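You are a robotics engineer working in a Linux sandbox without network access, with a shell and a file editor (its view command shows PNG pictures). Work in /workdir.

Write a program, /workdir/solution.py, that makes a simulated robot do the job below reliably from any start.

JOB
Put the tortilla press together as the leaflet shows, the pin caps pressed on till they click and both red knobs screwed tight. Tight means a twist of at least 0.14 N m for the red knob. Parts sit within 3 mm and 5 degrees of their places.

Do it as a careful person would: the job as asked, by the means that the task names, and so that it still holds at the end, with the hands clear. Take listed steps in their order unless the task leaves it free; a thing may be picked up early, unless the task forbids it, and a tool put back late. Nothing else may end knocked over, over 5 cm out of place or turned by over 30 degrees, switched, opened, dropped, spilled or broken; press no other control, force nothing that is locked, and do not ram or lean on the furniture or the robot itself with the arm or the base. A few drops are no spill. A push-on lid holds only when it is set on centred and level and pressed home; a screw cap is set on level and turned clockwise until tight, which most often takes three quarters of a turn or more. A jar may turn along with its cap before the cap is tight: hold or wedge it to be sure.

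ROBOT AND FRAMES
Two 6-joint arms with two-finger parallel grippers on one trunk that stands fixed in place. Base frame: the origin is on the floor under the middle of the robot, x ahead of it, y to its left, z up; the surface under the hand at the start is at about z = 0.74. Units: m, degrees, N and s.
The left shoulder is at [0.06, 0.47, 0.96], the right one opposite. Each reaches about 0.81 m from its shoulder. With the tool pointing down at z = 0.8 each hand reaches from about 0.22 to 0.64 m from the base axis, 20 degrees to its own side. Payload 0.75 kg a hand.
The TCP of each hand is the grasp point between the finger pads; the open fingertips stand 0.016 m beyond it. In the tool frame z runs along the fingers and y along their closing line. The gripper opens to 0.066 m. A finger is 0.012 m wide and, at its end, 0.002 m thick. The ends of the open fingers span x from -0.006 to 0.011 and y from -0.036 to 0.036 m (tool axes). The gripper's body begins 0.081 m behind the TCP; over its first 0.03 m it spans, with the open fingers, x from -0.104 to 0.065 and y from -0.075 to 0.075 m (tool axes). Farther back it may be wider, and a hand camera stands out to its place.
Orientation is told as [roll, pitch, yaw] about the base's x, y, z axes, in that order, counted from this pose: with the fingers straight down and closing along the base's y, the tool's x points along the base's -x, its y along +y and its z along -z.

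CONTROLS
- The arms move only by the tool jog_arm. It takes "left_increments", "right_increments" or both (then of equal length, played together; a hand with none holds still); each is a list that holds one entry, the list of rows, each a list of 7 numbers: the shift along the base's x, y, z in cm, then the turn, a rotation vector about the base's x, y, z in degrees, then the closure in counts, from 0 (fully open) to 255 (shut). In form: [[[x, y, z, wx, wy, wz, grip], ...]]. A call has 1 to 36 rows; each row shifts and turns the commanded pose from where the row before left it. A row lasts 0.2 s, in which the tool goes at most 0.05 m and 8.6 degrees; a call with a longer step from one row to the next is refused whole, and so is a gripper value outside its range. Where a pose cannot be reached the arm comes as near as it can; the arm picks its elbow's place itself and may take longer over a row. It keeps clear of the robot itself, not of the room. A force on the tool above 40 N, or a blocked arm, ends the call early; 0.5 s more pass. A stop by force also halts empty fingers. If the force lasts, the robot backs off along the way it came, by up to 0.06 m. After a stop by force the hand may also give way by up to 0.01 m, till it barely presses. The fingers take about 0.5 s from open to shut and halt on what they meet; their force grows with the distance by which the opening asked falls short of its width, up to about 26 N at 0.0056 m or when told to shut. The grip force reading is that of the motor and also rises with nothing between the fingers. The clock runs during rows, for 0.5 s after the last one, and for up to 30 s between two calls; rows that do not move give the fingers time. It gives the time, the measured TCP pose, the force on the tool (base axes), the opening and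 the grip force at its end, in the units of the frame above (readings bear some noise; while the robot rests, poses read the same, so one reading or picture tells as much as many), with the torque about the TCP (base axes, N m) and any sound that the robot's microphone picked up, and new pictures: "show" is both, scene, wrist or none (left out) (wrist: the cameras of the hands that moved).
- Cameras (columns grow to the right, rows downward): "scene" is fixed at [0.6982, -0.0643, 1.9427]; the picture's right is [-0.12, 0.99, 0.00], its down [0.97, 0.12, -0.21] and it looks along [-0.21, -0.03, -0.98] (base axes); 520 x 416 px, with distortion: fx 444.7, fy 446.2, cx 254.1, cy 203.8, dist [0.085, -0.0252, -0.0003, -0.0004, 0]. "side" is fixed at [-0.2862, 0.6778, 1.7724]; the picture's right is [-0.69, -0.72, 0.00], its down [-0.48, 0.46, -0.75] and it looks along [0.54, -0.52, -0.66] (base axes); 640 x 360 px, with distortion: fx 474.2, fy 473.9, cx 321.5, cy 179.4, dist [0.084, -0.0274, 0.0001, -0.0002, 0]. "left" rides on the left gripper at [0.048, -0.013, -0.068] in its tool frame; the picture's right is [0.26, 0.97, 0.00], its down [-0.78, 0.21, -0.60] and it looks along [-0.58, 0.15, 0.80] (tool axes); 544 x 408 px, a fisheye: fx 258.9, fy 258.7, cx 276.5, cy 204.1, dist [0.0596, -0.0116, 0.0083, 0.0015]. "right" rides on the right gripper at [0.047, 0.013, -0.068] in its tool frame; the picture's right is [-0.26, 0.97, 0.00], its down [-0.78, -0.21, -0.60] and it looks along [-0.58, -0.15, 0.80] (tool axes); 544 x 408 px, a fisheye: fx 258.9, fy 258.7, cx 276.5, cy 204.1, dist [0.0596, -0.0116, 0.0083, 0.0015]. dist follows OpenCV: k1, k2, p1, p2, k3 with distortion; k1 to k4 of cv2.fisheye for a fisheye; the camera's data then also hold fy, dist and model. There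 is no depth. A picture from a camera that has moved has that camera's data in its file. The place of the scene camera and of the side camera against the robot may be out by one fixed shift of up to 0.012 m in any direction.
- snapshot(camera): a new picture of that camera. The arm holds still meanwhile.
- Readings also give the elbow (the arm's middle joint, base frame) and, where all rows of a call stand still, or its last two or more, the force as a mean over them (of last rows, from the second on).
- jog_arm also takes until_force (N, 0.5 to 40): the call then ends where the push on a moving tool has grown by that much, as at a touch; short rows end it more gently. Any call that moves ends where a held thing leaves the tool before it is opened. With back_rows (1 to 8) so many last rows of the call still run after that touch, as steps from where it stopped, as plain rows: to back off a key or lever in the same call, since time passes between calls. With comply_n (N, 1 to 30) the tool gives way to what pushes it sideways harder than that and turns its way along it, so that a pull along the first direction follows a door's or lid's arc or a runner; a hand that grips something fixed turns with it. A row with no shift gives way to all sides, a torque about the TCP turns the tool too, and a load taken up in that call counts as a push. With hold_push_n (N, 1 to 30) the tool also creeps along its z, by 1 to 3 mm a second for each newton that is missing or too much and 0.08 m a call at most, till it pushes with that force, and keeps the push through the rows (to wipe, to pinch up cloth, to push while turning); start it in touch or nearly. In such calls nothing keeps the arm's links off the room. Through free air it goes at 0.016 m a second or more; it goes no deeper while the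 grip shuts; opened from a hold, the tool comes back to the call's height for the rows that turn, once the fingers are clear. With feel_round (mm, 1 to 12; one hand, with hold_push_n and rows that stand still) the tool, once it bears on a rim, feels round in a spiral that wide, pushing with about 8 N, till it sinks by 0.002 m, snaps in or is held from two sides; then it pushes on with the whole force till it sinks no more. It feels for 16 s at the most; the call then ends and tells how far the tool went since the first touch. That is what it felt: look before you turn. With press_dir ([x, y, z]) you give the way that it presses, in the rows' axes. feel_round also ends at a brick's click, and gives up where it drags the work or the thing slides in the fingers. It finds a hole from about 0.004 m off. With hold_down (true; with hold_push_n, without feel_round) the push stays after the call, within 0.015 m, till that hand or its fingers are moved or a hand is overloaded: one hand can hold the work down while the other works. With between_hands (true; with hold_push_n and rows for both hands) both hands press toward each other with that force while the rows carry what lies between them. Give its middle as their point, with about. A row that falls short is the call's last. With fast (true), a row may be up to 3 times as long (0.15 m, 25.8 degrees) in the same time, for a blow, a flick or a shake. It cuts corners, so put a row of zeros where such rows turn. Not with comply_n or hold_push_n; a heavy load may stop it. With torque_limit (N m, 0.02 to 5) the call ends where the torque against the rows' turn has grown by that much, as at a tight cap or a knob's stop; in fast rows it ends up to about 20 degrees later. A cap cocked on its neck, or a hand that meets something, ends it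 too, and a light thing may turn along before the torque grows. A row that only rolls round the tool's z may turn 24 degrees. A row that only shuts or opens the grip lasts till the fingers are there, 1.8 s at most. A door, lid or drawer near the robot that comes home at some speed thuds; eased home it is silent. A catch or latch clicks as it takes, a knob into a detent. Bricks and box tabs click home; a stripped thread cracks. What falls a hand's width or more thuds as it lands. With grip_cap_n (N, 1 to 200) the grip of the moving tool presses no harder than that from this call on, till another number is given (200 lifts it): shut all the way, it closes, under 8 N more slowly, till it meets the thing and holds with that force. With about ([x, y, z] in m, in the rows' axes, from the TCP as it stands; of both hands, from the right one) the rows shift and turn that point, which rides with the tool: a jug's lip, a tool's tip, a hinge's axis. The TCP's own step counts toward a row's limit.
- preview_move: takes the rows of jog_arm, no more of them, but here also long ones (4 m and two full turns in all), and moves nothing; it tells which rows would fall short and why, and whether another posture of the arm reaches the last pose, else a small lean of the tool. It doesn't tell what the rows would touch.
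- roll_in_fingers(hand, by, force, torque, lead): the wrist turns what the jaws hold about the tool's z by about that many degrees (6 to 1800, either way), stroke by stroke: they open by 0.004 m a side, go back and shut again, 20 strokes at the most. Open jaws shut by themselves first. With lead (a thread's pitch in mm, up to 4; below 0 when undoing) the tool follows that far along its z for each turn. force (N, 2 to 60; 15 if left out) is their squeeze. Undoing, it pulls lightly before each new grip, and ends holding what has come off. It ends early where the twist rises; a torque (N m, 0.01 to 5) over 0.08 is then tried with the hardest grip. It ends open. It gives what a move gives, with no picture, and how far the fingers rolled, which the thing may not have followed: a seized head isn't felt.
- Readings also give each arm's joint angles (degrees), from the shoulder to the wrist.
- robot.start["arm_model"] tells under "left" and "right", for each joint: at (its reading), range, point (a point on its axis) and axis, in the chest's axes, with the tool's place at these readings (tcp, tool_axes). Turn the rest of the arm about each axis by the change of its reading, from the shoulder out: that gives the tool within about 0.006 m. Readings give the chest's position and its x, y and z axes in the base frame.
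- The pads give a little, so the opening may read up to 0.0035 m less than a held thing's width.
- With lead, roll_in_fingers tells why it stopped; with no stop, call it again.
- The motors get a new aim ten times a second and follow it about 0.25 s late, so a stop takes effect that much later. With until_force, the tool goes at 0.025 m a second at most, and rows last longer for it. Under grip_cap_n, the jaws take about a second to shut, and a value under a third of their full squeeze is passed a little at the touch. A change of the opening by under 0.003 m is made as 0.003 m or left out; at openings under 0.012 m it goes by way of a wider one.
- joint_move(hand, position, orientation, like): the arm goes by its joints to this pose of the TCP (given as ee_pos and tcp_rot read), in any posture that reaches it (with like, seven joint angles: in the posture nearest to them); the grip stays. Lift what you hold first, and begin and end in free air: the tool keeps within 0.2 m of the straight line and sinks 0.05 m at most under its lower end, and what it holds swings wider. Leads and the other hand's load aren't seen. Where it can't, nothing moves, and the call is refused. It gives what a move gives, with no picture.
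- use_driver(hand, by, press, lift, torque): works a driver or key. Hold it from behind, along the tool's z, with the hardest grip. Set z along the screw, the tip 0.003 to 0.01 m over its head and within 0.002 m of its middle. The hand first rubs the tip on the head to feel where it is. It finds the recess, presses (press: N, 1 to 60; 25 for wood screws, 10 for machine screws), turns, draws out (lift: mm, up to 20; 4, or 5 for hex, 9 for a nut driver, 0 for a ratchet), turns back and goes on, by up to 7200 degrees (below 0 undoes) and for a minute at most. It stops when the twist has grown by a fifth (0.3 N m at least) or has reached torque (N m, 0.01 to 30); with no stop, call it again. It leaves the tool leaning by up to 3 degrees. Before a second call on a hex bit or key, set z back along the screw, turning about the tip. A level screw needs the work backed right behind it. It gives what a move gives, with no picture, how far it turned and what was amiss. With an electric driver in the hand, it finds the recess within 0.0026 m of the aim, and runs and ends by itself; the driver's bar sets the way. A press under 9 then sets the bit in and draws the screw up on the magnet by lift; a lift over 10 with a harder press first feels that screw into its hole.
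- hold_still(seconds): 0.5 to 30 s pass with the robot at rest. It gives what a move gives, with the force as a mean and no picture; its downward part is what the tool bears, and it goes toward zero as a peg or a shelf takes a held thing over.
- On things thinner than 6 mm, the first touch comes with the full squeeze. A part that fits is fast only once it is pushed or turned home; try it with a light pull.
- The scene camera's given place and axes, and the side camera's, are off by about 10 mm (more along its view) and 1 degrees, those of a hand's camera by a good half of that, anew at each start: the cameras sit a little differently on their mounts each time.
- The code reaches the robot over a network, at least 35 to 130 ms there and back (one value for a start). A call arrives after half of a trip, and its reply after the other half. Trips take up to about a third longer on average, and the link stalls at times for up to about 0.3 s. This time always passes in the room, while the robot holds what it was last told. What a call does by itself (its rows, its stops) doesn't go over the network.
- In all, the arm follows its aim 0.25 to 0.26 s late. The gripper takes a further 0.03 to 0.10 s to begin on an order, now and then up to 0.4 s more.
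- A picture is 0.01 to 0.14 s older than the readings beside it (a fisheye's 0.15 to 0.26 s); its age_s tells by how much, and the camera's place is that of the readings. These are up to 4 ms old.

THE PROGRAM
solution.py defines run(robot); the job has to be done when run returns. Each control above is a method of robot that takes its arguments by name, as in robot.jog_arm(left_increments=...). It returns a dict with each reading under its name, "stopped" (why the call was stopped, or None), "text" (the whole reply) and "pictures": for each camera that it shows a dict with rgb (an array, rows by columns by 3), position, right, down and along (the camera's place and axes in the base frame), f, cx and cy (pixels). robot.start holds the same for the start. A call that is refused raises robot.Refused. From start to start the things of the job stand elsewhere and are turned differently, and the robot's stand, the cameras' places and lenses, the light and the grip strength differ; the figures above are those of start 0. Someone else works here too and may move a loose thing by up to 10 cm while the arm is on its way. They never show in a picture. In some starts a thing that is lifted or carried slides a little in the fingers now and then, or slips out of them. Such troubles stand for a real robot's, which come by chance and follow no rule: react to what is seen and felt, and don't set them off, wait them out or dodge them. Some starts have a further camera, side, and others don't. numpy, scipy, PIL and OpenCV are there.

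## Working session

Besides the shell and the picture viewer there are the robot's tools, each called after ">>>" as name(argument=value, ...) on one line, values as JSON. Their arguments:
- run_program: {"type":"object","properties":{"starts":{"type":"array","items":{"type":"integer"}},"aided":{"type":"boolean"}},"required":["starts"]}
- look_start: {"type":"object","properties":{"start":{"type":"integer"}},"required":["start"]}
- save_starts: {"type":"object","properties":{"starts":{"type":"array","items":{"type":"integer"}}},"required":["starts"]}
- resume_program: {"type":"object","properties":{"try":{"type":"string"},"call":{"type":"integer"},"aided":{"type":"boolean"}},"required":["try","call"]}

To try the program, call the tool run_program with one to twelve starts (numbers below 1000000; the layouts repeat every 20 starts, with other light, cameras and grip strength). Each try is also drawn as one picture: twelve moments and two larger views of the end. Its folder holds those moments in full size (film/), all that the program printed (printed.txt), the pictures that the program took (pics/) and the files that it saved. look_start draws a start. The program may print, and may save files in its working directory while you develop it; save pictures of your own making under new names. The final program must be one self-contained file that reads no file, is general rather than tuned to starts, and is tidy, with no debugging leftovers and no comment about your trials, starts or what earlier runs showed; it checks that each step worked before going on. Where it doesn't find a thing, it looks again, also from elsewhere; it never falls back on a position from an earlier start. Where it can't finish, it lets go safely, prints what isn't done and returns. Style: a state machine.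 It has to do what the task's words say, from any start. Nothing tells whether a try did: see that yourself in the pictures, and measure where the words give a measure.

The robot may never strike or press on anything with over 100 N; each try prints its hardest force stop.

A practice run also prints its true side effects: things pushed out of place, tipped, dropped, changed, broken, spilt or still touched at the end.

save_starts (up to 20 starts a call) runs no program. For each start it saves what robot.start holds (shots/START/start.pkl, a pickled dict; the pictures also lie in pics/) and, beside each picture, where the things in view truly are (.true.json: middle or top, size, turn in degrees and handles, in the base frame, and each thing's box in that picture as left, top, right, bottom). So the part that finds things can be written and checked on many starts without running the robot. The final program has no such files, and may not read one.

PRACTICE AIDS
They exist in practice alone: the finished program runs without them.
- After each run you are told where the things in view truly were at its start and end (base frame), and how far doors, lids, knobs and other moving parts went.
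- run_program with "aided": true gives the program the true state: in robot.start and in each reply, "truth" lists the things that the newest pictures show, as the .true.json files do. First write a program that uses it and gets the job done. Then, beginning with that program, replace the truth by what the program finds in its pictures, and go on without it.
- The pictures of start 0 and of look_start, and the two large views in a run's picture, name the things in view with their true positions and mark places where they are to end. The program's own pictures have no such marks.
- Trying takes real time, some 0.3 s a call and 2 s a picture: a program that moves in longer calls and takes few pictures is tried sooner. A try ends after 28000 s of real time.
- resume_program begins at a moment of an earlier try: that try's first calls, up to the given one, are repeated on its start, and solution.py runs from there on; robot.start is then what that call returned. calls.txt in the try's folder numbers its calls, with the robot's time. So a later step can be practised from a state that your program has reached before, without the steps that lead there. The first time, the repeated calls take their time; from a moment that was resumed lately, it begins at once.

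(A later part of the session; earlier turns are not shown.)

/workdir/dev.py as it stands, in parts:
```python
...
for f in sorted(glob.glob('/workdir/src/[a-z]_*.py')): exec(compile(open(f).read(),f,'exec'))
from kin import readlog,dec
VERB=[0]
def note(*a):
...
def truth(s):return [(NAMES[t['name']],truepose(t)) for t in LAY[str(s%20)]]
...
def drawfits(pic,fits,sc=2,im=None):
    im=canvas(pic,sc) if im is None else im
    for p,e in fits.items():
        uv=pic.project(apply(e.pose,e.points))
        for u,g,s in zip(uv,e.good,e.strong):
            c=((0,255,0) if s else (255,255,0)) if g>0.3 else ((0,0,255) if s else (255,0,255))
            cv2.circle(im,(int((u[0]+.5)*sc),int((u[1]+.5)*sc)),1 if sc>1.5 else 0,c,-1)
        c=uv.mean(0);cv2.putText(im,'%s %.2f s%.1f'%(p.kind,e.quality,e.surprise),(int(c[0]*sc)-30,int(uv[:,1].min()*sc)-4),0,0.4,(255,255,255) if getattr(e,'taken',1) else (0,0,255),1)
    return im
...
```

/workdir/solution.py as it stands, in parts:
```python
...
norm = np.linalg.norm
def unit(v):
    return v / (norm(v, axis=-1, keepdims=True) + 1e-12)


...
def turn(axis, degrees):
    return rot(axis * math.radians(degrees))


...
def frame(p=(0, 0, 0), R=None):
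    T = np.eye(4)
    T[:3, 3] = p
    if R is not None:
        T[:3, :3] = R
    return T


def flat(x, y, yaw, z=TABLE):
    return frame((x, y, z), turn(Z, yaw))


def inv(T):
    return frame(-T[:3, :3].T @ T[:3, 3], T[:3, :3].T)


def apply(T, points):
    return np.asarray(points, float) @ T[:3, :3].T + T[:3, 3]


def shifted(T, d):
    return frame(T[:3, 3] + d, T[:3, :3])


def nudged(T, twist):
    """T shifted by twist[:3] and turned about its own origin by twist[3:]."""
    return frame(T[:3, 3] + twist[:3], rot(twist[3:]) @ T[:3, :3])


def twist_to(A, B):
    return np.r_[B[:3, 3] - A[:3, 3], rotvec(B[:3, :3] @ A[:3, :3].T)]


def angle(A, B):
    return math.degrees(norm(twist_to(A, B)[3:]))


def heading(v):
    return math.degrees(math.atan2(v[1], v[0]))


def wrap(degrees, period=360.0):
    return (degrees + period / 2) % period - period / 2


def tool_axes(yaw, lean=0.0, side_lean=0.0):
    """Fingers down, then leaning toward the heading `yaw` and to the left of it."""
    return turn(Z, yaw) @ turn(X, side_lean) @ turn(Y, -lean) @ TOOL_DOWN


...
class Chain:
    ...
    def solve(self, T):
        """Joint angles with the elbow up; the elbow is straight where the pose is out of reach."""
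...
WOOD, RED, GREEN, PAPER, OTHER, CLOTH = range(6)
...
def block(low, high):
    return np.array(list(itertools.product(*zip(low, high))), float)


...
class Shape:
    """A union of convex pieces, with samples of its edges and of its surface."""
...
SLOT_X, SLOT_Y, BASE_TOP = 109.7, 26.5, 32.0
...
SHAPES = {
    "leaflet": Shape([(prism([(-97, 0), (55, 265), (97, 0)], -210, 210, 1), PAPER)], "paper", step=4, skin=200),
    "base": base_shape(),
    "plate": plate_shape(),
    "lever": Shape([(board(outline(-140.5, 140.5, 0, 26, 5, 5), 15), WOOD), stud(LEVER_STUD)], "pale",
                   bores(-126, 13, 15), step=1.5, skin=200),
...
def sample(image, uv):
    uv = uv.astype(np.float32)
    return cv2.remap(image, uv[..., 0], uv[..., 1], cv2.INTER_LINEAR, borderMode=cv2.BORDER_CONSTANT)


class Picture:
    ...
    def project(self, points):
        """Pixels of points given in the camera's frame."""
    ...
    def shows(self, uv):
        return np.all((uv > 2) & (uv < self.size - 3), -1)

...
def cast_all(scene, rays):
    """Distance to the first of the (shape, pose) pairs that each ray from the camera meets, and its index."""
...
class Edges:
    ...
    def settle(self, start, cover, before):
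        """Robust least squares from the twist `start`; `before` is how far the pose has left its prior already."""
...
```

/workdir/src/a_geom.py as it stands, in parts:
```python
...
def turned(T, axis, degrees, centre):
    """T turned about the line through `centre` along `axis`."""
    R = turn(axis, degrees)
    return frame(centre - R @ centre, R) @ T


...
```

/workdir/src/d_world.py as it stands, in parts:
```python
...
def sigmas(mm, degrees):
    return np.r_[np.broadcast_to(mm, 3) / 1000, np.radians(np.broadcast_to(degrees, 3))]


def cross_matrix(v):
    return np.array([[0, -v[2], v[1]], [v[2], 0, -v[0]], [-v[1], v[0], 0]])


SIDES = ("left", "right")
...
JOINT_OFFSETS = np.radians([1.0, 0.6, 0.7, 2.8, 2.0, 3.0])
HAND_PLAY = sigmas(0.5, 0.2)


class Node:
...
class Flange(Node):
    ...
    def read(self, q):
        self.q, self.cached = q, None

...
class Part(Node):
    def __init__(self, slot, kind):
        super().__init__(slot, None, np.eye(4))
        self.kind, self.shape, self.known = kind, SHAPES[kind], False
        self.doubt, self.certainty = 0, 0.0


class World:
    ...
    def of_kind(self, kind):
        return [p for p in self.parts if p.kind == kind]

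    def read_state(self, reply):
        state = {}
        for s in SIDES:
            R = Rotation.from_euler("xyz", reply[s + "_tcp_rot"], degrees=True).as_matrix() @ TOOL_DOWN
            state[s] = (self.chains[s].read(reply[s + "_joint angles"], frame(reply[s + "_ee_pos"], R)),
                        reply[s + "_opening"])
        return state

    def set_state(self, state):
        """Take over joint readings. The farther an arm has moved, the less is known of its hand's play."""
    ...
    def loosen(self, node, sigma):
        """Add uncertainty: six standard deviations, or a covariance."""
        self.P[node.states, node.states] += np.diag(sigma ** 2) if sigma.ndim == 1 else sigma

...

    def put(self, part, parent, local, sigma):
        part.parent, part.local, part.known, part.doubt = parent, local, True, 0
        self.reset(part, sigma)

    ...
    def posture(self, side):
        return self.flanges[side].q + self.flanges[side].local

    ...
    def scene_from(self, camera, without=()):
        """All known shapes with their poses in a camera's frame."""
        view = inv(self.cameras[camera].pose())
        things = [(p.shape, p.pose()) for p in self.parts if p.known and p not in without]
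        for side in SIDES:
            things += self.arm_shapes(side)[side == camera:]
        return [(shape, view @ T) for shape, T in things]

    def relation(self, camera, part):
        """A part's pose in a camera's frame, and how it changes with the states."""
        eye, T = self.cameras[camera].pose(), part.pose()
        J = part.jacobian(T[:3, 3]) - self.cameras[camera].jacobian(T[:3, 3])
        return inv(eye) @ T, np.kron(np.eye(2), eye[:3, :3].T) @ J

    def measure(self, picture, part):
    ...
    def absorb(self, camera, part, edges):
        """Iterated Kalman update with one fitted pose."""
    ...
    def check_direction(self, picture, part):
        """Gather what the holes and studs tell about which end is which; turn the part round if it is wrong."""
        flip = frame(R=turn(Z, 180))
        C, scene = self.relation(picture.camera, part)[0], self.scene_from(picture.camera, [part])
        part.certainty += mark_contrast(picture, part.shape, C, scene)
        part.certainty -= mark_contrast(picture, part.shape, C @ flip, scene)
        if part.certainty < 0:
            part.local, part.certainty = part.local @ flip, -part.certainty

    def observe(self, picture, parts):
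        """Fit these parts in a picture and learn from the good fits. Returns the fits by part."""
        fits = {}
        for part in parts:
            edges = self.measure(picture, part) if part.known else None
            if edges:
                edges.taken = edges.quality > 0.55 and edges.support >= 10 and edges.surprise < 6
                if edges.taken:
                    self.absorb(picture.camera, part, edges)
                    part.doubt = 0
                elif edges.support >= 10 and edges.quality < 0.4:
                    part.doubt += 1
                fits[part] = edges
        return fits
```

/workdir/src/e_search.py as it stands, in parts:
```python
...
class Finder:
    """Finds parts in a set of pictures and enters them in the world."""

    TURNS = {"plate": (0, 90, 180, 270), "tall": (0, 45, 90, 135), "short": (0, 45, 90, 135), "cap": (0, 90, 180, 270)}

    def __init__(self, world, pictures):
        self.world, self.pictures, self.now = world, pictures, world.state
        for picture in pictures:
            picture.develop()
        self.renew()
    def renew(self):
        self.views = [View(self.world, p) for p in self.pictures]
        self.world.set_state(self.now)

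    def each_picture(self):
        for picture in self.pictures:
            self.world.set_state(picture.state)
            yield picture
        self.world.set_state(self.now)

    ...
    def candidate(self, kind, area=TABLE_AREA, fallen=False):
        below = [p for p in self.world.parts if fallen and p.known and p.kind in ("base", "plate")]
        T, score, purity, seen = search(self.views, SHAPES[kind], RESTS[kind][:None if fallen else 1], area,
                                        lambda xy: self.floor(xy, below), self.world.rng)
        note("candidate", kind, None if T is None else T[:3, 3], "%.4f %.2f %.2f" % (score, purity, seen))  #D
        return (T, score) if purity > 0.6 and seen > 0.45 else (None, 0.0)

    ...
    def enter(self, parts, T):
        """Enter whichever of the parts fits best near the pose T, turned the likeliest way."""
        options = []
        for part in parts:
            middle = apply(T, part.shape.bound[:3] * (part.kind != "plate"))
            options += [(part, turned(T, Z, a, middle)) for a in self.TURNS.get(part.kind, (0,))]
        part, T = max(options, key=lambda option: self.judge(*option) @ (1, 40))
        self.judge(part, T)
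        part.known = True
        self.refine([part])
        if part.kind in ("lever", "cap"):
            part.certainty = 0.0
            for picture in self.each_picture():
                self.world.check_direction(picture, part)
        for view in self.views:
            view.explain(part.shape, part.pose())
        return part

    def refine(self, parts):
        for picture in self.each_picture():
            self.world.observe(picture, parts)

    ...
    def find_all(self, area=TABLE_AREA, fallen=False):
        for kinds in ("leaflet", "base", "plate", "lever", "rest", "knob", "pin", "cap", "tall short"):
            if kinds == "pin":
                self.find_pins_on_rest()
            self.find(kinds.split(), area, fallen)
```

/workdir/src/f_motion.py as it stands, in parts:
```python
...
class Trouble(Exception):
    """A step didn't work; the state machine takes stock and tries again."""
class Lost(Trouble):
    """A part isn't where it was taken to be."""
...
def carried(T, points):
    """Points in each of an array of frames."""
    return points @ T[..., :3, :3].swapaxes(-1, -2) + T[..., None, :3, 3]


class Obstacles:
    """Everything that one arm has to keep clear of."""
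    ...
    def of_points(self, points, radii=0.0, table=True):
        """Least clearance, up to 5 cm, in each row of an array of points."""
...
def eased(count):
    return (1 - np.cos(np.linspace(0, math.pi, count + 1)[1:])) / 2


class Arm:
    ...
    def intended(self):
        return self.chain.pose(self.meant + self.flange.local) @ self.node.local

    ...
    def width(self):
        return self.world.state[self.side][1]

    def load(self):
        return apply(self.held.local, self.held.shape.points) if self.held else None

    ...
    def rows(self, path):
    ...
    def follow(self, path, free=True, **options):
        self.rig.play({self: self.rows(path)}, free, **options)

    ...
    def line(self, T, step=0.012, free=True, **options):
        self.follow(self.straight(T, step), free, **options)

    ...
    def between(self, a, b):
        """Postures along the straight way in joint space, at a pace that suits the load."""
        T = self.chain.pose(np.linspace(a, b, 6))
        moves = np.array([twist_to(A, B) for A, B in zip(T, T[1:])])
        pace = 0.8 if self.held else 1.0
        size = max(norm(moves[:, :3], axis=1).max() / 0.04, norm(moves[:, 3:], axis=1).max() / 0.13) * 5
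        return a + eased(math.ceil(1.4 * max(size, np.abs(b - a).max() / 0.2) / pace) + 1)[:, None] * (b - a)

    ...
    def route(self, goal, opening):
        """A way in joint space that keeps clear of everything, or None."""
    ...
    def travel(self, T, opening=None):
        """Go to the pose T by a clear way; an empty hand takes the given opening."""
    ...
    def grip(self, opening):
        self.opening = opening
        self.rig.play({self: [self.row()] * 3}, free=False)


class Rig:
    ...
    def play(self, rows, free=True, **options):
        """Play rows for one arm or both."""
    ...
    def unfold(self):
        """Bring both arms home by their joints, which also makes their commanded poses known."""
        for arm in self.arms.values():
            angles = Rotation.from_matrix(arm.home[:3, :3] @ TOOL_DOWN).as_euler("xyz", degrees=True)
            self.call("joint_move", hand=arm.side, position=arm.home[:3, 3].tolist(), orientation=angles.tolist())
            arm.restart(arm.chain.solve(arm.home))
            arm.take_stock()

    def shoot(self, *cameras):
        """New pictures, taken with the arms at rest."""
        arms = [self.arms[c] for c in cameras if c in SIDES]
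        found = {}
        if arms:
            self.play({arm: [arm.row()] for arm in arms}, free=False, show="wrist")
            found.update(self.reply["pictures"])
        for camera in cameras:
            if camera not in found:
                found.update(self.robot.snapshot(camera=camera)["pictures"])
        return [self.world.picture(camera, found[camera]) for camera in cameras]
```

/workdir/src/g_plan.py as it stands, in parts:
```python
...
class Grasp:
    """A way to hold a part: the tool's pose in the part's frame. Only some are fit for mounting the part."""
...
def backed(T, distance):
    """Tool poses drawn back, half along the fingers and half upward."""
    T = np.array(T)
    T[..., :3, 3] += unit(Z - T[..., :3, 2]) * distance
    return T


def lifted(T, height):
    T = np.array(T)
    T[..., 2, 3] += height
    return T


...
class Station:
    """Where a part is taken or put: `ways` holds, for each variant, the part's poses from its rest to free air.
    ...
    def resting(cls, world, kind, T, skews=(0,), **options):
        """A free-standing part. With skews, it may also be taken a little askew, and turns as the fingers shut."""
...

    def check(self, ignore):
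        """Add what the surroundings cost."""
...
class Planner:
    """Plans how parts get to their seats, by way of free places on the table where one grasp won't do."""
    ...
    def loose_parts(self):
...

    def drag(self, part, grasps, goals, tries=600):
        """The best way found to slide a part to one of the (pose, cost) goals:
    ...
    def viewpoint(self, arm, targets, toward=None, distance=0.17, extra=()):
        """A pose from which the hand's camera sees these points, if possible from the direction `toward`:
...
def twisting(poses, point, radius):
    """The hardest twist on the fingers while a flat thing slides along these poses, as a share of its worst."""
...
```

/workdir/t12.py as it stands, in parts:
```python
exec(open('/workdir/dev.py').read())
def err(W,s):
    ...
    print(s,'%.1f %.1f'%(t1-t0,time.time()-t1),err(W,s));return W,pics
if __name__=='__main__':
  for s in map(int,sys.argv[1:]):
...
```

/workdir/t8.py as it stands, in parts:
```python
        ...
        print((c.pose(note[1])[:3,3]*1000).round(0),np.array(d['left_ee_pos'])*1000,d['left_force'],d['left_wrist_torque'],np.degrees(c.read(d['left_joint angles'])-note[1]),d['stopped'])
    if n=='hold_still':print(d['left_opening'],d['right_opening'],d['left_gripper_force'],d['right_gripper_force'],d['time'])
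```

```bash
cd /workdir && python3 - <<'EOF'
p='/workdir/src/d_world.py';s=open(p).read()
s=s.replace('''        self.doubt, self.certainty = 0, 0.0
''','''        self.doubt, self.certainty, self.play = 0, 0.0, TABLE_PLAY
''')
s=s.replace('''HAND_PLAY = sigmas(0.5, 0.2)
''','''HAND_PLAY = sigmas(0.5, 0.2)
TABLE_PLAY = sigmas((5, 5, 0.05), (0.05, 0.05, 5))
''')
s=s.replace('''    def put(self, part, parent, local, sigma):
        part.parent, part.local, part.known, part.doubt = parent, local, True, 0
''','''    def put(self, part, parent, local, sigma, play=TABLE_PLAY):
        """Give a part a pose in its parent's frame; `play` is how it could shift there unnoticed."""
        part.parent, part.local, part.known, part.doubt, part.play = parent, local, True, 0, play
''')
i=s.index("    def observe(self, picture, parts):")
s=s[:i]+'''    def bare_share(self, picture, part):
        """How much of the place where a part should show is bare cloth."""
        C, shape = self.relation(picture.camera, part)[0], part.shape
        points, middle = apply(C, shape.skin), apply(C, shape.bound[:3])
        facing = -np.sum(unit(points) * unit(shape.skin_area @ C[:3, :3].T), 1) > 0.4
        points += unit(middle - points) * min(2 * norm(middle) / picture.focal[0], 0.006)
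        uv = picture.project(points)
        use = facing & picture.shows(uv)
        use[use] = cast_all(self.scene_from(picture.camera, [part]), unit(points[use]))[0] > norm(points[use], axis=1)
        return float(sample(picture.maps[CLOTH], uv[None, use]).mean()) if use.sum() > 0.3 * facing.sum() + 2 else 0.0

    def track(self, picture, part):
        """Fit a part where it is expected; if that doesn't suit, allow for its having shifted."""
        edges = self.measure(picture, part)
        if edges and edges.support >= 20 and (edges.quality < 0.65 or edges.surprise > 4.5):
            firm = self.P.copy()
            self.loosen(part, part.play)
            again = self.measure(picture, part)
            if again and again.support >= 20 and again.quality > max(0.7, edges.quality + (0.15 if edges.surprise < 4.5 else -0.05)):
                note("shifted", part.kind, picture.camera, "%.2f %.1f -> %.2f %.1f" % (edges.quality, edges.surprise, again.quality, again.surprise), twist_to(self.relation(picture.camera, part)[0], again.pose) * np.r_[[1000] * 3, [57.3] * 3])  #D
                return again
            self.P = firm
        return edges

    def observe(self, picture, parts, trust=False):
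        """Fit these parts in a picture and learn from the good fits. Returns the fits by part."""
        fits = {}
        for part in parts:
            edges = (self.measure if trust else self.track)(picture, part) if part.known else None
            if edges:
                fits[part] = edges
                edges.taken = edges.quality > 0.55 and edges.support >= 10 and edges.surprise < 6
                if edges.taken:
                    self.absorb(picture.camera, part, edges)
                    part.doubt = 0
                    if part.kind in ("lever", "cap") and part.parent is None:
                        self.check_direction(picture, part)
                elif not trust and self.bare_share(picture, part) > 0.3:
                    part.doubt += 2
                elif not trust and edges.support >= 25 and edges.quality < 0.3:
                    part.doubt += 1
        return fits


'''
open(p,'w').write(s)
p='/workdir/src/e_search.py';s=open(p).read()
s=s.replace('''        part.known = True
        self.refine([part])
        if part.kind in ("lever", "cap"):
            part.certainty = 0.0
            for picture in self.each_picture():
                self.world.check_direction(picture, part)
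''','''        part.known, part.certainty = True, 0.0
        self.refine([part])
''')
s=s.replace("self.world.observe(picture, parts)","self.world.observe(picture, parts, trust=True)")
open(p,'w').write(s)
p='/workdir/src/d_world.py';s=open(p).read()
s=s.replace('''        C, scene = self.relation(picture.camera, part)[0], self.scene_from(picture.camera, [part])
        part.certainty += mark''','''        C, scene = self.relation(picture.camera, part)[0], self.scene_from(picture.camera, [part])
        part.certainty += mark''')
open(p,'w').write(s)
EOF
cat > src/h_skills.py <<'EOF'
# ---------------------------------------------------------------- looking, taking and putting

SURVEY = ((0.34, 0.16, 0.95, -45, 10), (0.48, 0.21, 0.95, -90, 20), (0.33, 0.13, 0.97, 20, 0),
          (0.45, 0.30, 0.98, 0, 22), (0.30, 0.38, 0.95, -15, -12), (0.42, 0.36, 0.96, -55, 5))


def about(point, origin, sigma):
    """Covariance at a frame's origin of shifts, and of turns about another point."""
    A = np.block([[np.eye(3), cross_matrix(point - origin)], [np.zeros((3, 3)), np.eye(3)]]) * sigma
    return A @ A.T


def swung(T, a, b, centre):
    """T turned about `centre` the shortest way that takes the direction a to b."""
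    axis = np.cross(a, b)
    return turned(T, unit(axis), math.degrees(math.atan2(norm(axis), a @ b)), centre)


class Skills:
    """What the hands can do with loose parts."""

    def __init__(self, robot):
        self.rig = Rig(robot)
        self.world, self.arms = self.rig.world, self.rig.arms
        self.planner, self.base = Planner(self.world), self.world.of_kind("base")[0]

    def other(self, arm):
        return self.arms[SIDES[arm.side == "left"]]

    def park(self):
        for arm in self.arms.values():
            arm.park()

    def look(self, *cameras):
        """Take pictures and follow all parts in them. Returns the parts that were seen."""
        seen, world = set(), self.world
        self.pictures = self.rig.shoot(*cameras)
        for picture in self.pictures:
            before = dev_before(world)  #D
            fits = world.observe(picture, sorted(world.parts[1:], key=lambda p: p.parent in world.hands.values()))
            seen |= {part for part, edges in fits.items() if edges.taken}
            dev_overlay(world, picture, fits, before)  #D
        return seen

    def sweep(self, jitter=0.0):
        """Pictures of the whole table from both hands."""
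        pictures = []
        for place in SURVEY:
            x, y, z, yaw, lean = place + self.world.rng.uniform(-1, 1, 5) * (0.02, 0.01, 0, 25, 4) * jitter
            goals = {arm: frame((x, y * arm.sign, z), tool_axes(yaw * arm.sign, lean)) for arm in self.arms.values()}
            self.rig.play({arm: arm.rows(arm.between(arm.posture(), arm.solve(T))) for arm, T in goals.items()})
            pictures += self.rig.shoot(*SIDES)
        return pictures

    def watch(self, targets, toward=None, arms=None, distance=0.17, extra=()):
        """Bring a free hand's camera to where it sees these points. Returns the arm, or None."""
        options = [(*self.planner.viewpoint(arm, targets, toward, distance, extra), arm) for arm in arms or self.arms.values()]
        cost, T, arm = min(options, key=lambda option: option[0])
        note("watch", arm.side, "%.1f" % cost)  #D
        if cost >= NEVER or arm.route(arm.solve(T), arm.opening) is None:
            return None
        arm.travel(T)
        return arm

    def sight(self, arm, part):
        """Look at a part with this hand's camera, to be sure where it is."""
        for _ in range(2):
            if part in self.look(arm.side):
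                return
            if part.doubt >= 2:
                break
        part.doubt = max(part.doubt, 2)
        raise Lost(f"the {part.kind} isn't where it was")

    def reach_for(self, arm, part, grasp, taken=np.eye(4), spare=0.018):
        """Bring the open fingers round a part, and shut them."""
        direction = part.pose()[:3, 0]

        def target():
            if part.pose()[:3, 0] @ direction < 0:
                raise Trouble(f"the {part.kind} lies the other way round")
            return part.pose() @ taken @ grasp.tool

        arm.travel(backed(target(), 0.055), grasp.width + spare)
        self.sight(arm, part)
        arm.line(backed(target(), 0.022))
        self.sight(arm, part)
        arm.settle(backed(target(), 0.022), 0.002)
        arm.line(target(), 0.008)
        arm.settle(target(), 0.0012, tries=2)
        arm.grip(0.0)
        note("gripped", part.kind, "%.1f" % (arm.width() * 1000), "force", self.rig.reply[arm.side + "_gripper_force"])  #D
        if not -0.0055 < arm.width() - grasp.width < 0.003:
            self.let_go(arm, grasp.width + spare)
            self.world.loosen(part, TABLE_PLAY)
            raise Trouble(f"the {part.kind} wasn't gripped squarely")

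    def take(self, arm, part, grasp, taken):
        """Pick a part up and measure how it sits in the fingers."""
        askew = min(angle(taken, alike) for alike in ALIKE[part.kind]) > 5
        self.reach_for(arm, part, grasp, taken, 0.028 if askew else 0.018)
        local = inv(arm.pose()) @ part.pose() @ taken
        local = swung(local, local[:3, :3] @ grasp.tool[:3, 1], Y, apply(local, grasp.point))
        local = shifted(local, -Y * apply(local, grasp.point)[1])
        self.world.put(part, arm.node, local, self.in_fingers(part, local, (3 if askew else 1.2, 0.6, 1.0), (0.8, 1.5, 1.2)),
                       self.in_fingers(part, local, (3, 0.2, 3), (1, 6, 1)))
        arm.held, arm.grasp = part, grasp
        arm.line(lifted(arm.intended(), 0.03))
        self.check_hold(arm)

    @staticmethod
    def in_fingers(part, local, mm, degrees):
        cover = about(CONTACT, local[:3, 3], sigmas(mm, degrees))
        if part.kind in ("knob", "pin"):
            axis = np.r_[0, 0, 0, local[:3, 2 if part.kind == "knob" else 0]]
            keep = np.eye(6) - np.outer(axis, axis)
            cover = keep @ cover @ keep
        return cover

    def check_hold(self, arm):
        if arm.width() < arm.grasp.width - 0.008:
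            raise Trouble(f"the {arm.held.kind} slipped out of the {arm.side} hand")

    def bring(self, arm, T):
        """Carry the held part to the pose T. It may slide in the fingers on the way."""
        arm.travel(T @ inv(arm.held.local))
        self.check_hold(arm)
        self.world.loosen(arm.held, self.in_fingers(arm.held, arm.held.local, (0.6, 0.1, 0.6), (0.2, 1.2, 0.2)))

    def align(self, arm, goal, cameras, tolerance=0.001, point=np.zeros(3), needed=(), tries=4):
        """Look and correct until a point of the held part is where the pose goal() puts it."""
        part, missing = arm.held, {arm.held, *needed}
        for attempt in range(tries):
            missing -= self.look(*cameras)
            if any(p.doubt >= 2 for p in missing):
                break
            T, spot = goal() @ inv(part.local), apply(part.local, point)
            error = arm.error(T, spot)
            note("align", part.kind, attempt, "%.1f" % (error * 1000), twist_to(arm.pose(), T) * np.r_[[1000] * 3, [57.3] * 3], [p.kind for p in missing])  #D
            if error > tolerance:
                arm.line(T)
                arm.settle(T, tolerance, spot)
            if error < 3 * tolerance and not missing:
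                return
        if missing:
            raise Lost("can't make out the " + " and the ".join(p.kind for p in missing))

    def let_go(self, arm, opening, back=0.05):
        arm.held = None
        arm.grip(min(opening, FULL_OPENING))
        arm.line(backed(arm.intended(), back))

    def release(self, arm, parent, local, sigma, play=TABLE_PLAY):
        """Open the hand, leaving the held part at this pose in the parent's frame."""
        part = arm.held
        self.world.put(part, parent, local, sigma, play)
        self.let_go(arm, arm.grasp.width + 0.016)
        return part

    def put_down(self, arm, way):
        self.bring(arm, way[-1])
        self.align(arm, lambda: lifted(way[0], 0.012), [arm.side], 0.003, tries=2)
        arm.line(lifted(way[0], -0.001) @ inv(arm.held.local), 0.005, free=False)
        T = arm.held.pose()
        part = self.release(arm, None, shifted(way[0], (T - way[0])[:3, 3] * (1, 1, 0)), sigmas((2, 2, 0.2), (0.1, 0.1, 3)))
        self.sight(arm, part)

    def slide(self, arm, part, grasp, poses):
        """Drag a heavy or distant part over the table."""
        self.reach_for(arm, part, grasp, spare=0.010)
        hold = inv(part.pose()) @ arm.intended()
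        offset = twist_to(poses[0], part.pose()) * (1, 1, 0, 0, 0, 1)
        stops = [arm.solve(nudged(T, offset * u) @ hold) for T, u in zip(poses, np.linspace(1, 0, len(poses)))]
        count = math.ceil(max(np.sum(norm(np.diff(poses[:, :3, 3], axis=0), axis=1)) / 0.008, angle(poses[0], poses[-1]) / 2.5)) + 3
        path = np.array([np.interp(eased(count), np.linspace(0, 1, len(stops)), q) for q in np.transpose(stops)]).T
        try:
            arm.follow(path, free=False)
        finally:
            T = arm.pose() @ inv(hold)
            self.world.put(part, None, flat(T[0, 3], T[1, 3], heading(T[:3, 0])), about(T[:3, :3] @ grasp.point, 0, sigmas((5, 5, 0.2), (0.05, 0.05, 8))))
        arm.line(frame(arm.pose()[:3, 3], arm.intended()[:3, :3]), free=False)
        self.let_go(arm, grasp.width + 0.010)
        self.sight(arm, part)


EOF
cat > src/i_mount.py <<'EOF'
# ---------------------------------------------------------------- mounting the parts

class Seat:
    """Where a part of some kind belongs: its pose in the host's frame, and the shift from which it is brought in."""

    def __init__(self, name, kind, host, place, yaw, entry, sides=SIDES):
        self.name, self.kind, self.host, self.sides, self.part = name, kind, host, sides, None
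        self.local, self.entry = frame(np.array(place) / 1000, turn(Z, yaw)), np.array(entry) / 1000

    def pose(self, out=0.0, host=None):
        """The part's pose when it is `out` metres from home."""
        return (self.host.pose() if host is None else host) @ shifted(self.local, unit(self.entry) * out)

    def station(self, world, host=None):
        home, entry = (self.pose(out, host) @ ALIKE[self.kind] for out in (0.003, norm(self.entry)))
        return Station(world, self.kind, np.stack([home, entry, lifted(entry, 0.02)], 1), sides=self.sides)


class Fitter(Skills):
    """How each kind of part is mounted."""

    def mount_upright(self, arm, seat, alike):
        part, out = arm.held, norm(seat.entry)
        self.bring(arm, lifted(seat.pose(out + 0.004) @ alike, 0.025))
        self.align(arm, lambda: lifted(seat.pose(out + 0.004) @ alike, 0.012), [arm.side], 0.003, needed=[self.base], tries=2)
        self.align(arm, lambda: lifted(seat.pose(out) @ alike, 0.002), [arm.side], 0.001, Z * 0.015, [self.base])
        for depth in (0.028, 0.012, -0.0015):
            arm.line(lifted(seat.pose(depth) @ alike, 0.0005) @ inv(part.local), 0.004, free=False)
            self.look(arm.side)
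            note("upright", depth, twist_to(seat.local @ alike, inv(self.base.pose()) @ part.pose()) * np.r_[[1000] * 3, [57.3] * 3], self.rig.reply[arm.side + "_force"])  #D
        local = inv(self.base.pose()) @ part.pose()
        local = shifted(seat.local, X * (local - seat.local)[0, 3])
        self.release(arm, self.base, local, sigmas((2, 0.4, 0.2), (0.4, 0.5, 1)), sigmas((4, 0.3, 0.2), (0.3, 0.5, 1)))
        self.sight(arm, part)
        note("upright seated", twist_to(seat.local, part.local) * np.r_[[1000] * 3, [57.3] * 3])  #D
        seat.part = part


EOF
cat > src/j_job.py <<'EOF'
# ---------------------------------------------------------------- the job

WORK_X, WORK_Y = 0.38, 0.0
ELBOW_ROOM = Shape([(block((-185, -125, 0), (185, 125, 200)), OTHER)])
BASE_GRASPS = [Grasp((118 * end, 0, 26), Y * side, lean, 40, (lean / 15) ** 2)
               for end in (1, -1) for side in (1, -1) for lean in (0, 0, 15, -15)]


class Job(Fitter):
    """The state machine. Each state is a method that returns the next state."""

    def __init__(self, robot):
        super().__init__(robot)
        base, (plate,), (lever,) = self.base, self.world.of_kind("plate"), self.world.of_kind("lever")
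        self.seats = [Seat(f"{kind} upright", kind, base, (end * SLOT_X, y, 0), 0, (end * 41, 0, 0))
                      for kind, end in (("short", 1), ("tall", -1)) for y in (-SLOT_Y, SLOT_Y)]
        self.work, self.base_ready, self.setbacks = flat(WORK_X, WORK_Y, 180), False, 0

    def run(self, state="survey"):
        while state != "end":
            dev_checkpoint(self, state)  #D
            try:
                state = getattr(self, state)()
            except Trouble as trouble:
                print(f"Setback: {trouble}.")
                dev_trouble()  #D
                self.setbacks += 1
                state = "recover" if self.setbacks < 4 else "end"

    def survey(self):
        world, leaflet = self.world, self.world.parts[0]
        self.rig.unfold()
        pictures = self.rig.shoot("scene")
        finder = Finder(world, pictures)
        for part in (self.base, leaflet):
            T = finder.candidate(part.kind)[0] if part is leaflet else finder.candidate("base", (0.2, 0.75, -0.35, 0.3))[0]
            if T is not None:
                world.put(part, None, T, sigmas((20, 20, 0.3), (0.1, 0.1, 4)))
        finder = Finder(world, pictures + self.sweep())
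        finder.refine([self.base])
        leaflet.known = False
        finder.renew()
        finder.find_all()
        return "choose"

    def choose(self):
        self.park()
        self.look("scene")
        for part in self.world.parts:
            if part.doubt >= 2 and part.parent is None:
                part.known = False
        if not all(part.known for part in self.world.parts[1:]):
            return "search"
        if not self.base_ready:
            return "place_base"
        return "fetch" if any(seat.part is None for seat in self.seats) else "end"

    def search(self):
        note("missing", [p.kind for p in self.world.parts if not p.known])  #D
        pictures = self.rig.shoot("scene") + self.sweep(1.0)
        Finder(self.world, pictures).find_all(fallen=True)
        self.setbacks += 1
        return "choose" if self.setbacks < 4 else "end"

    def place_base(self):
        T = self.base.pose()
        if T[0, 0] > 0:
            self.base.local = T = T @ frame(R=turn(Z, 180))
        note("base at", T[:2, 3], heading(T[:3, 0]))  #D
        self.work = T
        if not (abs(T[0, 3] - WORK_X) < 0.015 and abs(T[1, 3] - WORK_Y) < 0.025 and abs(wrap(heading(T[:3, 0]), 180)) < 8):
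            goals = [(flat(WORK_X + x, WORK_Y + y, yaw), 60 * abs(y)) for x in (-0.005, 0.005) for y in (-0.015, 0, 0.015) for yaw in (0, 180)]
            cost, *plan = self.planner.drag(self.base, BASE_GRASPS, goals)
            if not plan:
                raise Trouble("there is no way to bring the base within reach of both hands")
            side, grasp, poses, blockers = plan
            note("drag %.1f" % cost, side, grasp.point, [p.kind for p in blockers])  #D
            self.work = poses[-1] @ frame(R=turn(Z, 180 * (poses[-1][0, 0] > 0)))
            self.planner.reserved = [(ELBOW_ROOM, self.work)] + [(self.base.shape, T) for T in poses]
            if blockers:
                return self.clear(blockers)
            self.slide(self.arms[side], self.base, grasp, poses)
            return "choose"
        self.planner.reserved = [(ELBOW_ROOM, T)]
        self.base_ready = True
        return "choose"

    def clear(self, blockers):
        """Put one of these parts out of the way."""
        for part in blockers:
            seat = next((s for s in self.seats if s.kind == part.kind and s.part is None), self.seats[0])
            station = seat.station(self.world, self.work) if seat.kind == part.kind else Station.resting(self.world, part.kind, flat(0.35, 0.3, 0))
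            carry = self.planner.carry(part, station, aside=True)
            if carry:
                self.take(self.arms[carry.side], part, carry.grasp, carry.taken)
                self.put_down(self.arms[carry.side], carry.way)
                return "choose"
        raise Trouble("can't clear the way")

    def fetch(self):
        first = next(seat for seat in self.seats if seat.part is None)
        options = []
        for seat in [s for s in self.seats if s.part is None and s.name == first.name]:
            way = np.array([seat.pose(out) for out in np.linspace(0, norm(seat.entry) + 0.02, 4)])
            points = carried(way, SHAPES[seat.kind].points)
            blockers = [p for p in self.planner.loose_parts() if Obstacles(self.world, "left", (), False, only=p).of_points(points, table=False).min() < 0.02]
            if blockers:
                return self.clear(blockers)
            for part in self.planner.loose_parts():
                if part.kind == seat.kind:
                    station = seat.station(self.world)
                    station.check([part])
                    options.append((self.planner.carry(part, station), part, seat))
        options = [o for o in options if o[0]]
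        if not options:
            raise Trouble(f"no way to mount the {first.name}")
        carry, part, seat = min(options, key=lambda o: o[0].cost)
        arm = self.arms[carry.side]
        self.take(arm, part, carry.grasp, carry.taken)
        if carry.mounts:
            alike = min(ALIKE[part.kind], key=lambda A: angle(seat.pose() @ A, carry.way[0]))
            self.mount_upright(arm, seat, alike)
        else:
            self.put_down(arm, carry.way)
        return "choose"

    def recover(self):
        for arm in self.arms.values():
            if arm.held:
                return "end"
        return "choose"


def run(robot):
    return dev_run(robot)  #D
    Job(robot).run()
EOF
cat > src/dev_log.py <<'EOF'


# ---- development only
import pickle, time, os, io, zlib, traceback, json
np.set_printoptions(precision=3, suppress=True, linewidth=220)
DEV = {"t": 0.0, "n": 0, "pic": 0, "notes": None}
def note(*a):
    if DEV["notes"] is None:
        DEV["notes"] = open("notes.txt", "a")
    print("[%d %.0f]" % (DEV["n"], DEV["t"]), *a, file=DEV["notes"], flush=True)
class Logged:
    def __init__(s, robot):
        s._r = robot; s.start = robot.start; s.Refused = robot.Refused; s.f = open("log.pkl", "wb"); s._put("start", {}, robot.start)
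    def _put(s, name, k, d):
        e = {a: b for a, b in d.items() if a != "pictures"}
        DEV["t"] = d.get("time", DEV["t"])
        job = DEV.get("job")
        extra = {a.side: (a.aim, a.meant) for a in job.arms.values()} if job else None
        pickle.dump((name, k, e, extra, DEV["n"]), s.f); s.f.flush()
        if d.get("stopped"): note("STOPPED", d["stopped"])
        odd = [l for l in d.get("text", "").split("\n") if not l.startswith(("time:", "left", "right", "chest"))]
        if odd and name != "snapshot" and name != "start": note("TEXT", odd)
    def __getattr__(s, name):
        def f(**k):
            d = getattr(s._r, name)(**k); DEV["n"] += 1; s._put(name, k, d); return d
        return f
def _named():
    G = globals(); m = {}
    for k, v in G.items():
        if isinstance(v, (type, Shape)) and getattr(v, "__module__", None) == G.get("__name__"): m["g:" + k] = v
    for k, v in SHAPES.items(): m["s:" + k] = v
    return m
def dev_dumps(o):
    ids = {id(v): k for k, v in _named().items()}; b = io.BytesIO()
    class P(pickle.Pickler):
        def persistent_id(s, x):
            if isinstance(x, Logged): return "robot"
            if isinstance(x, Picture): return "none"
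            return ids.get(id(x))
    P(b).dump(o); return b.getvalue()
def dev_loads(data, robot=None):
    m = _named(); m["robot"] = robot; m["none"] = None
    class U(pickle.Unpickler):
        def persistent_load(s, k): return m[k]
    return U(io.BytesIO(data)).load()
def dev_checkpoint(job, state):
    os.makedirs("ck", exist_ok=True); note("== STATE", state)
    open("ck/%04d.pkl" % DEV["n"], "wb").write(dev_dumps((job, state, DEV["t"], DEV["n"], DEV["pic"])))
def dev_trouble():
    note("TROUBLE", traceback.format_exc().strip().split("\n")[-1], [f.name for f in traceback.extract_tb(__import__("sys").exc_info()[2])])
def dev_before(world):
    return dev_dumps(world)
def dev_draw(pic, fits, sc=1.5):
    im = cv2.resize((255 * (pic.raw[:, :, ::-1] / 255.) ** 0.7).astype(np.uint8), None, fx=sc, fy=sc, interpolation=cv2.INTER_CUBIC)
    for p, e in fits.items():
        uv = pic.project(apply(e.pose, e.points))
        for u, g, s in zip(uv, e.good, e.strong):
            c = ((0, 255, 0) if s else (255, 255, 0)) if g > 0.3 else ((0, 0, 255) if s else (255, 0, 255))
            cv2.circle(im, (int((u[0] + .5) * sc), int((u[1] + .5) * sc)), 1 if sc > 1.2 else 0, c, -1)
        c = uv.mean(0); cv2.putText(im, "%s %.2f s%.1f" % (p.kind, e.quality, e.surprise), (int(c[0] * sc) - 30, max(12, int(uv[:, 1].min() * sc) - 4)), 0, 0.4, (255, 255, 255) if e.taken else (0, 0, 255), 1)
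    return im
def dev_overlay(world, pic, fits, before):
    os.makedirs("ov", exist_ok=True); DEV["pic"] += 1
    name = "ov/%04d_%s" % (DEV["n"], pic.camera)
    meta = dict(f=pic.focal[0], fy=pic.focal[1], cx=pic.centre[0], cy=pic.centre[1], dist=pic.dist, model="fisheye" if pic.fisheye else "x", rgb=cv2.imencode(".png", pic.raw, [cv2.IMWRITE_PNG_COMPRESSION, 1])[1])
    pickle.dump((zlib.compress(before, 1), pic.camera, meta), open(name + ".pkl", "wb"))
    note("look", pic.camera, " ".join("%s%s:%.2f/%.0f/%.1f" % ("" if e.taken else "!", p.kind, e.quality, e.support, e.surprise) for p, e in fits.items() if e.support >= 10 and (pic.camera != "scene" or not e.taken)))
def dev_run(robot):
    robot = Logged(robot); state = "survey"
    if robot.start["time"] > 0:
        cfg = open("/workdir/resume.txt").read().split()
        job, state, t, DEV["n"], DEV["pic"] = dev_loads(open("/workdir/runs/%s/ck/%04d.pkl" % (cfg[0], int(cfg[1])), "rb").read(), robot)
        note("resumed", t, robot.start["time"])
        old = job.world.state; job.world.set_state(job.world.read_state(robot.start))
        note("drift", [np.degrees(old[s][0] - job.world.state[s][0]) for s in SIDES])
        if os.path.exists("/workdir/resume.py"):
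            env = dict(globals(), job=job, state=state); exec(open("/workdir/resume.py").read(), env); state = env["state"]
    else:
        job = Job(robot)
    DEV["job"] = job
    try:
        job.run(state)
    except Exception:
        note(traceback.format_exc()); print(traceback.format_exc()[-700:])
    note("final", [(p.kind, p.pose()[:3, 3].round(4).tolist()) for p in job.world.parts if p.known])
EOF
cat > build.py <<'EOF'
import glob,sys
final='final' in sys.argv
s=''.join(open(f).read() for f in sorted(glob.glob('/workdir/src/[a-z]_*.py')))
if final: s=''.join(l for l in s.splitlines(True) if not l.rstrip().endswith('#D'))
else: s+=open('/workdir/src/dev_log.py').read()
compile(s,'solution.py','exec');open('/workdir/solution.py','w').write(s);print(len(s.splitlines()),'lines')
EOF
python3 - <<'EOF'
p='/workdir/dev.py';s=open(p).read()
s=s.replace("from kin import readlog,dec\nVERB","exec(compile(open('/workdir/src/dev_log.py').read(),'dev_log.py','exec'))\nfrom kin import readlog,dec\nVERB")
open(p,'w').write(s)
EOF
python3 build.py
cat > tp1.py <<'EOF'
# offline planner test on true layouts
exec(open('/workdir/dev.py').read())
def truejob(s):
    class R:
        start=pickle.load(open('/workdir/shots/%d/start.pkl'%s,'rb'))
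    j=Job(R());W=j.world
    for k,T in truth(s):
        if k=='leaflet':continue
        p=next(p for p in W.of_kind(k) if not p.known);W.put(p,None,T,sigmas(1,1))
    W.put(W.parts[0],None,flat(0.8,-0.07,0),sigmas(1,1))
    W.set_state({a.side:(a.chain.solve(a.home),0.066) for a in j.arms.values()})
    return j
if __name__=='__main__':
  for s in range(20):
    j=truejob(s);t=time.time()
    goals=[(flat(WORK_X + x, WORK_Y + y, yaw), 60 * abs(y)) for x in (-0.005, 0.005) for y in (-0.015, 0, 0.015) for yaw in (0, 180)]
    r=j.planner.drag(j.base,BASE_GRASPS,goals)
    print(s,'%.1fs'%(time.time()-t),'%.1f'%r[0],*( (r[1],r[2].point,'tw %.2f'%twisting(r[3],r[2].point,0.155),r[3][-1][:2,3],[p.kind for p in r[4]]) if len(r)>1 else ()))
EOF
OMP_NUM_THREADS=1 python3 tp1.py
```

```text
2057 lines
0 0.2s 17.4 left [-0.12  0.    0.03] tw 0.74 [0.39 0.01] ['short']
1 0.1s 14.0 right [0.12 0.   0.03] tw 1.06 [ 0.38 -0.01] []
2 0.4s 13.4 right [0.12 0.   0.03] tw 0.46 [0.39 0.  ] ['knob', 'knob']
3 0.4s 16.0 right [0.12 0.   0.03] tw 0.67 [0.39 0.  ] ['tall', 'tall']
4 0.3s 12.0 right [0.12 0.   0.03] tw 0.46 [ 0.39 -0.01] ['knob']
5 0.1s 12.6 right [0.12 0.   0.03] tw 1.01 [0.39 0.  ] []
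6 0.3s 10.9 right [-0.12  0.    0.03] tw 0.83 [ 0.38 -0.01] []
7 0.5s 14.3 right [0.12 0.   0.03] tw 0.65 [ 0.38 -0.01] ['tall']
8 0.5s 16.7 right [0.12 0.   0.03] tw 0.62 [0.39 0.01] ['tall', 'short']
9 0.7s 17.4 right [0.12 0.   0.03] tw 0.71 [ 0.39 -0.01] ['tall', 'short']
10 0.8s 18.7 right [0.12 0.   0.03] tw 0.74 [0.39 0.02] ['tall', 'short']
11 0.6s 10.0 right [-0.12  0.    0.03] tw 0.50 [ 0.38 -0.01] ['tall']
12 0.1s 1.8 right [-0.12  0.    0.03] tw 0.13 [0.38 0.  ] []
13 0.4s 14.0 right [0.12 0.   0.03] tw 0.43 [0.38 0.02] ['tall', 'knob']
14 0.1s 3.3 right [-0.12  0.    0.03] tw 0.16 [ 0.39 -0.01] []
15 0.2s 14.0 right [-0.12  0.    0.03] tw 0.70 [ 0.38 -0.02] []
16 0.5s 15.6 right [0.12 0.   0.03] tw 0.55 [ 0.39 -0.01] ['tall', 'tall']
17 0.5s 16.2 right [0.12 0.   0.03] tw 0.92 [0.39 0.  ] ['tall']
18 0.3s 5.8 right [-0.12  0.    0.03] tw 0.13 [ 0.39 -0.01] ['knob']
19 0.1s 13.1 left [-0.12  0.    0.03] tw 0.91 [ 0.38 -0.  ] []
```

>>> run_program(starts=[12,4])

```text
start 12: the program ran to its end; ended at 108 s after 51 calls; force stops 0; side effects: none; picture: runs/011_start12/film.png
truly, at the start (base frame, m): press base middle [0.439, -0.037, 0.756], turned 10.0 degrees; short upright middle [0.421, -0.184, 0.781], turned -11.0 degrees; tall upright middle [0.635, 0.081, 0.795], turned -27.0 degrees; short upright middle [0.43, -0.291, 0.781], turned 179.0 degrees; tall upright middle [0.618, 0.297, 0.795], turned -180.0 degrees; pressing plate middle [0.629, -0.506, 0.763], turned -24.0 degrees; press lever middle [0.611, 0.188, 0.759], turned 180.0 degrees; hinge pin middle [0.463, 0.336, 0.761], turned -66.0 degrees; hinge pin middle [0.486, 0.285, 0.761], turned -66.0 degrees; red knob middle [0.62, -0.234, 0.758], turned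 -106.0 degrees; red knob middle [0.386, 0.123, 0.758], turned 68.0 degrees; pin cap middle [0.481, -0.341, 0.751], turned -60.0 degrees; pin cap middle [0.367, -0.489, 0.751], turned -103.0 degrees; pin rest middle [0.477, 0.311, 0.751], turned -66.0 degrees
truly, at the end (base frame, m): press base middle [0.393, -0.012, 0.756], turned -2.0 degrees; short upright middle [0.421, -0.184, 0.781], turned -11.0 degrees; tall upright middle [0.635, 0.081, 0.795], turned -27.0 degrees; short upright middle [0.43, -0.291, 0.781], turned 179.0 degrees; tall upright middle [0.618, 0.297, 0.795], turned -180.0 degrees; pressing plate middle [0.629, -0.506, 0.763], turned -24.0 degrees; press lever middle [0.611, 0.188, 0.759], turned 180.0 degrees; hinge pin middle [0.463, 0.336, 0.761], turned -66.0 degrees; hinge pin middle [0.486, 0.285, 0.761], turned -66.0 degrees; red knob middle [0.62, -0.234, 0.758], turned -106.0 degrees; red knob middle [0.386, 0.123, 0.758], turned 68.0 degrees; pin cap middle [0.481, -0.341, 0.751], turned -60.0 degrees; pin cap middle [0.367, -0.489, 0.751], turned -103.0 degrees; pin rest middle [0.477, 0.311, 0.751], turned -66.0 degrees
Setback: stopped in row 3 (right hand): the arm was blocked (upper arm on something outside); the commanded pose is now the measured one.
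Setback: stopped in row 14 (right hand): the arm was blocked (upper arm on something outside); the commanded pose is now the measured one.
Setback: stopped in row 30 (right hand): the arm was blocked (upper arm on something outside); the commanded pose is now the measured one.

start 4: the program ran to its end; ended at 159 s after 79 calls; force stops 0; side effects: none; picture: runs/011_start4/film.png
truly, at the start (base frame, m): press base middle [0.549, -0.09, 0.756], turned -91.0 degrees; short upright middle [0.345, -0.269, 0.781], turned -36.0 degrees; tall upright middle [0.572, 0.091, 0.795], turned 179.0 degrees; short upright middle [0.299, -0.366, 0.781], turned 88.0 degrees; tall upright middle [0.638, 0.123, 0.795], turned -88.0 degrees; pressing plate middle [0.648, -0.454, 0.763], turned -142.0 degrees; press lever middle [0.657, 0.303, 0.759], turned -90.0 degrees; hinge pin middle [0.512, 0.33, 0.761], turned -116.0 degrees; hinge pin middle [0.488, 0.28, 0.761], turned -116.0 degrees; red knob middle [0.384, 0.001, 0.758], turned 31.0 degrees; red knob middle [0.496, 0.108, 0.758], turned -133.0 degrees; pin cap middle [0.405, -0.429, 0.751], turned -59.0 degrees; pin cap middle [0.449, -0.504, 0.751], turned -103.0 degrees; pin rest middle [0.502, 0.304, 0.751], turned -116.0 degrees
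truly, at the end (base frame, m): press base middle [0.388, 0.006, 0.756], turned 178.0 degrees; short upright middle [0.345, -0.269, 0.781], turned -36.0 degrees; tall upright middle [0.572, 0.091, 0.795], turned 179.0 degrees; short upright middle [0.299, -0.366, 0.781], turned 88.0 degrees; tall upright middle [0.638, 0.123, 0.795], turned -88.0 degrees; pressing plate middle [0.648, -0.454, 0.763], turned -142.0 degrees; press lever middle [0.657, 0.303, 0.759], turned -90.0 degrees; hinge pin middle [0.512, 0.33, 0.761], turned -116.0 degrees; hinge pin middle [0.488, 0.28, 0.761], turned -116.0 degrees; red knob middle [0.292, 0.217, 0.758], turned -64.0 degrees; red knob middle [0.325, 0.341, 0.758], turned -29.0 degrees; pin cap middle [0.405, -0.429, 0.751], turned -59.0 degrees; pin cap middle [0.449, -0.504, 0.751], turned -103.0 degrees; pin rest middle [0.502, 0.304, 0.751], turned -116.0 degrees
Setback: stopped in row 14 (right hand): the arm was blocked (upper arm on something outside); the commanded pose is now the measured one.
Setback: the base isn't where it was.
Setback: stopped in row 17 (right hand): the arm was blocked (upper arm on something outside); the commanded pose is now the measured one.
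Setback: the base isn't where it was.
```

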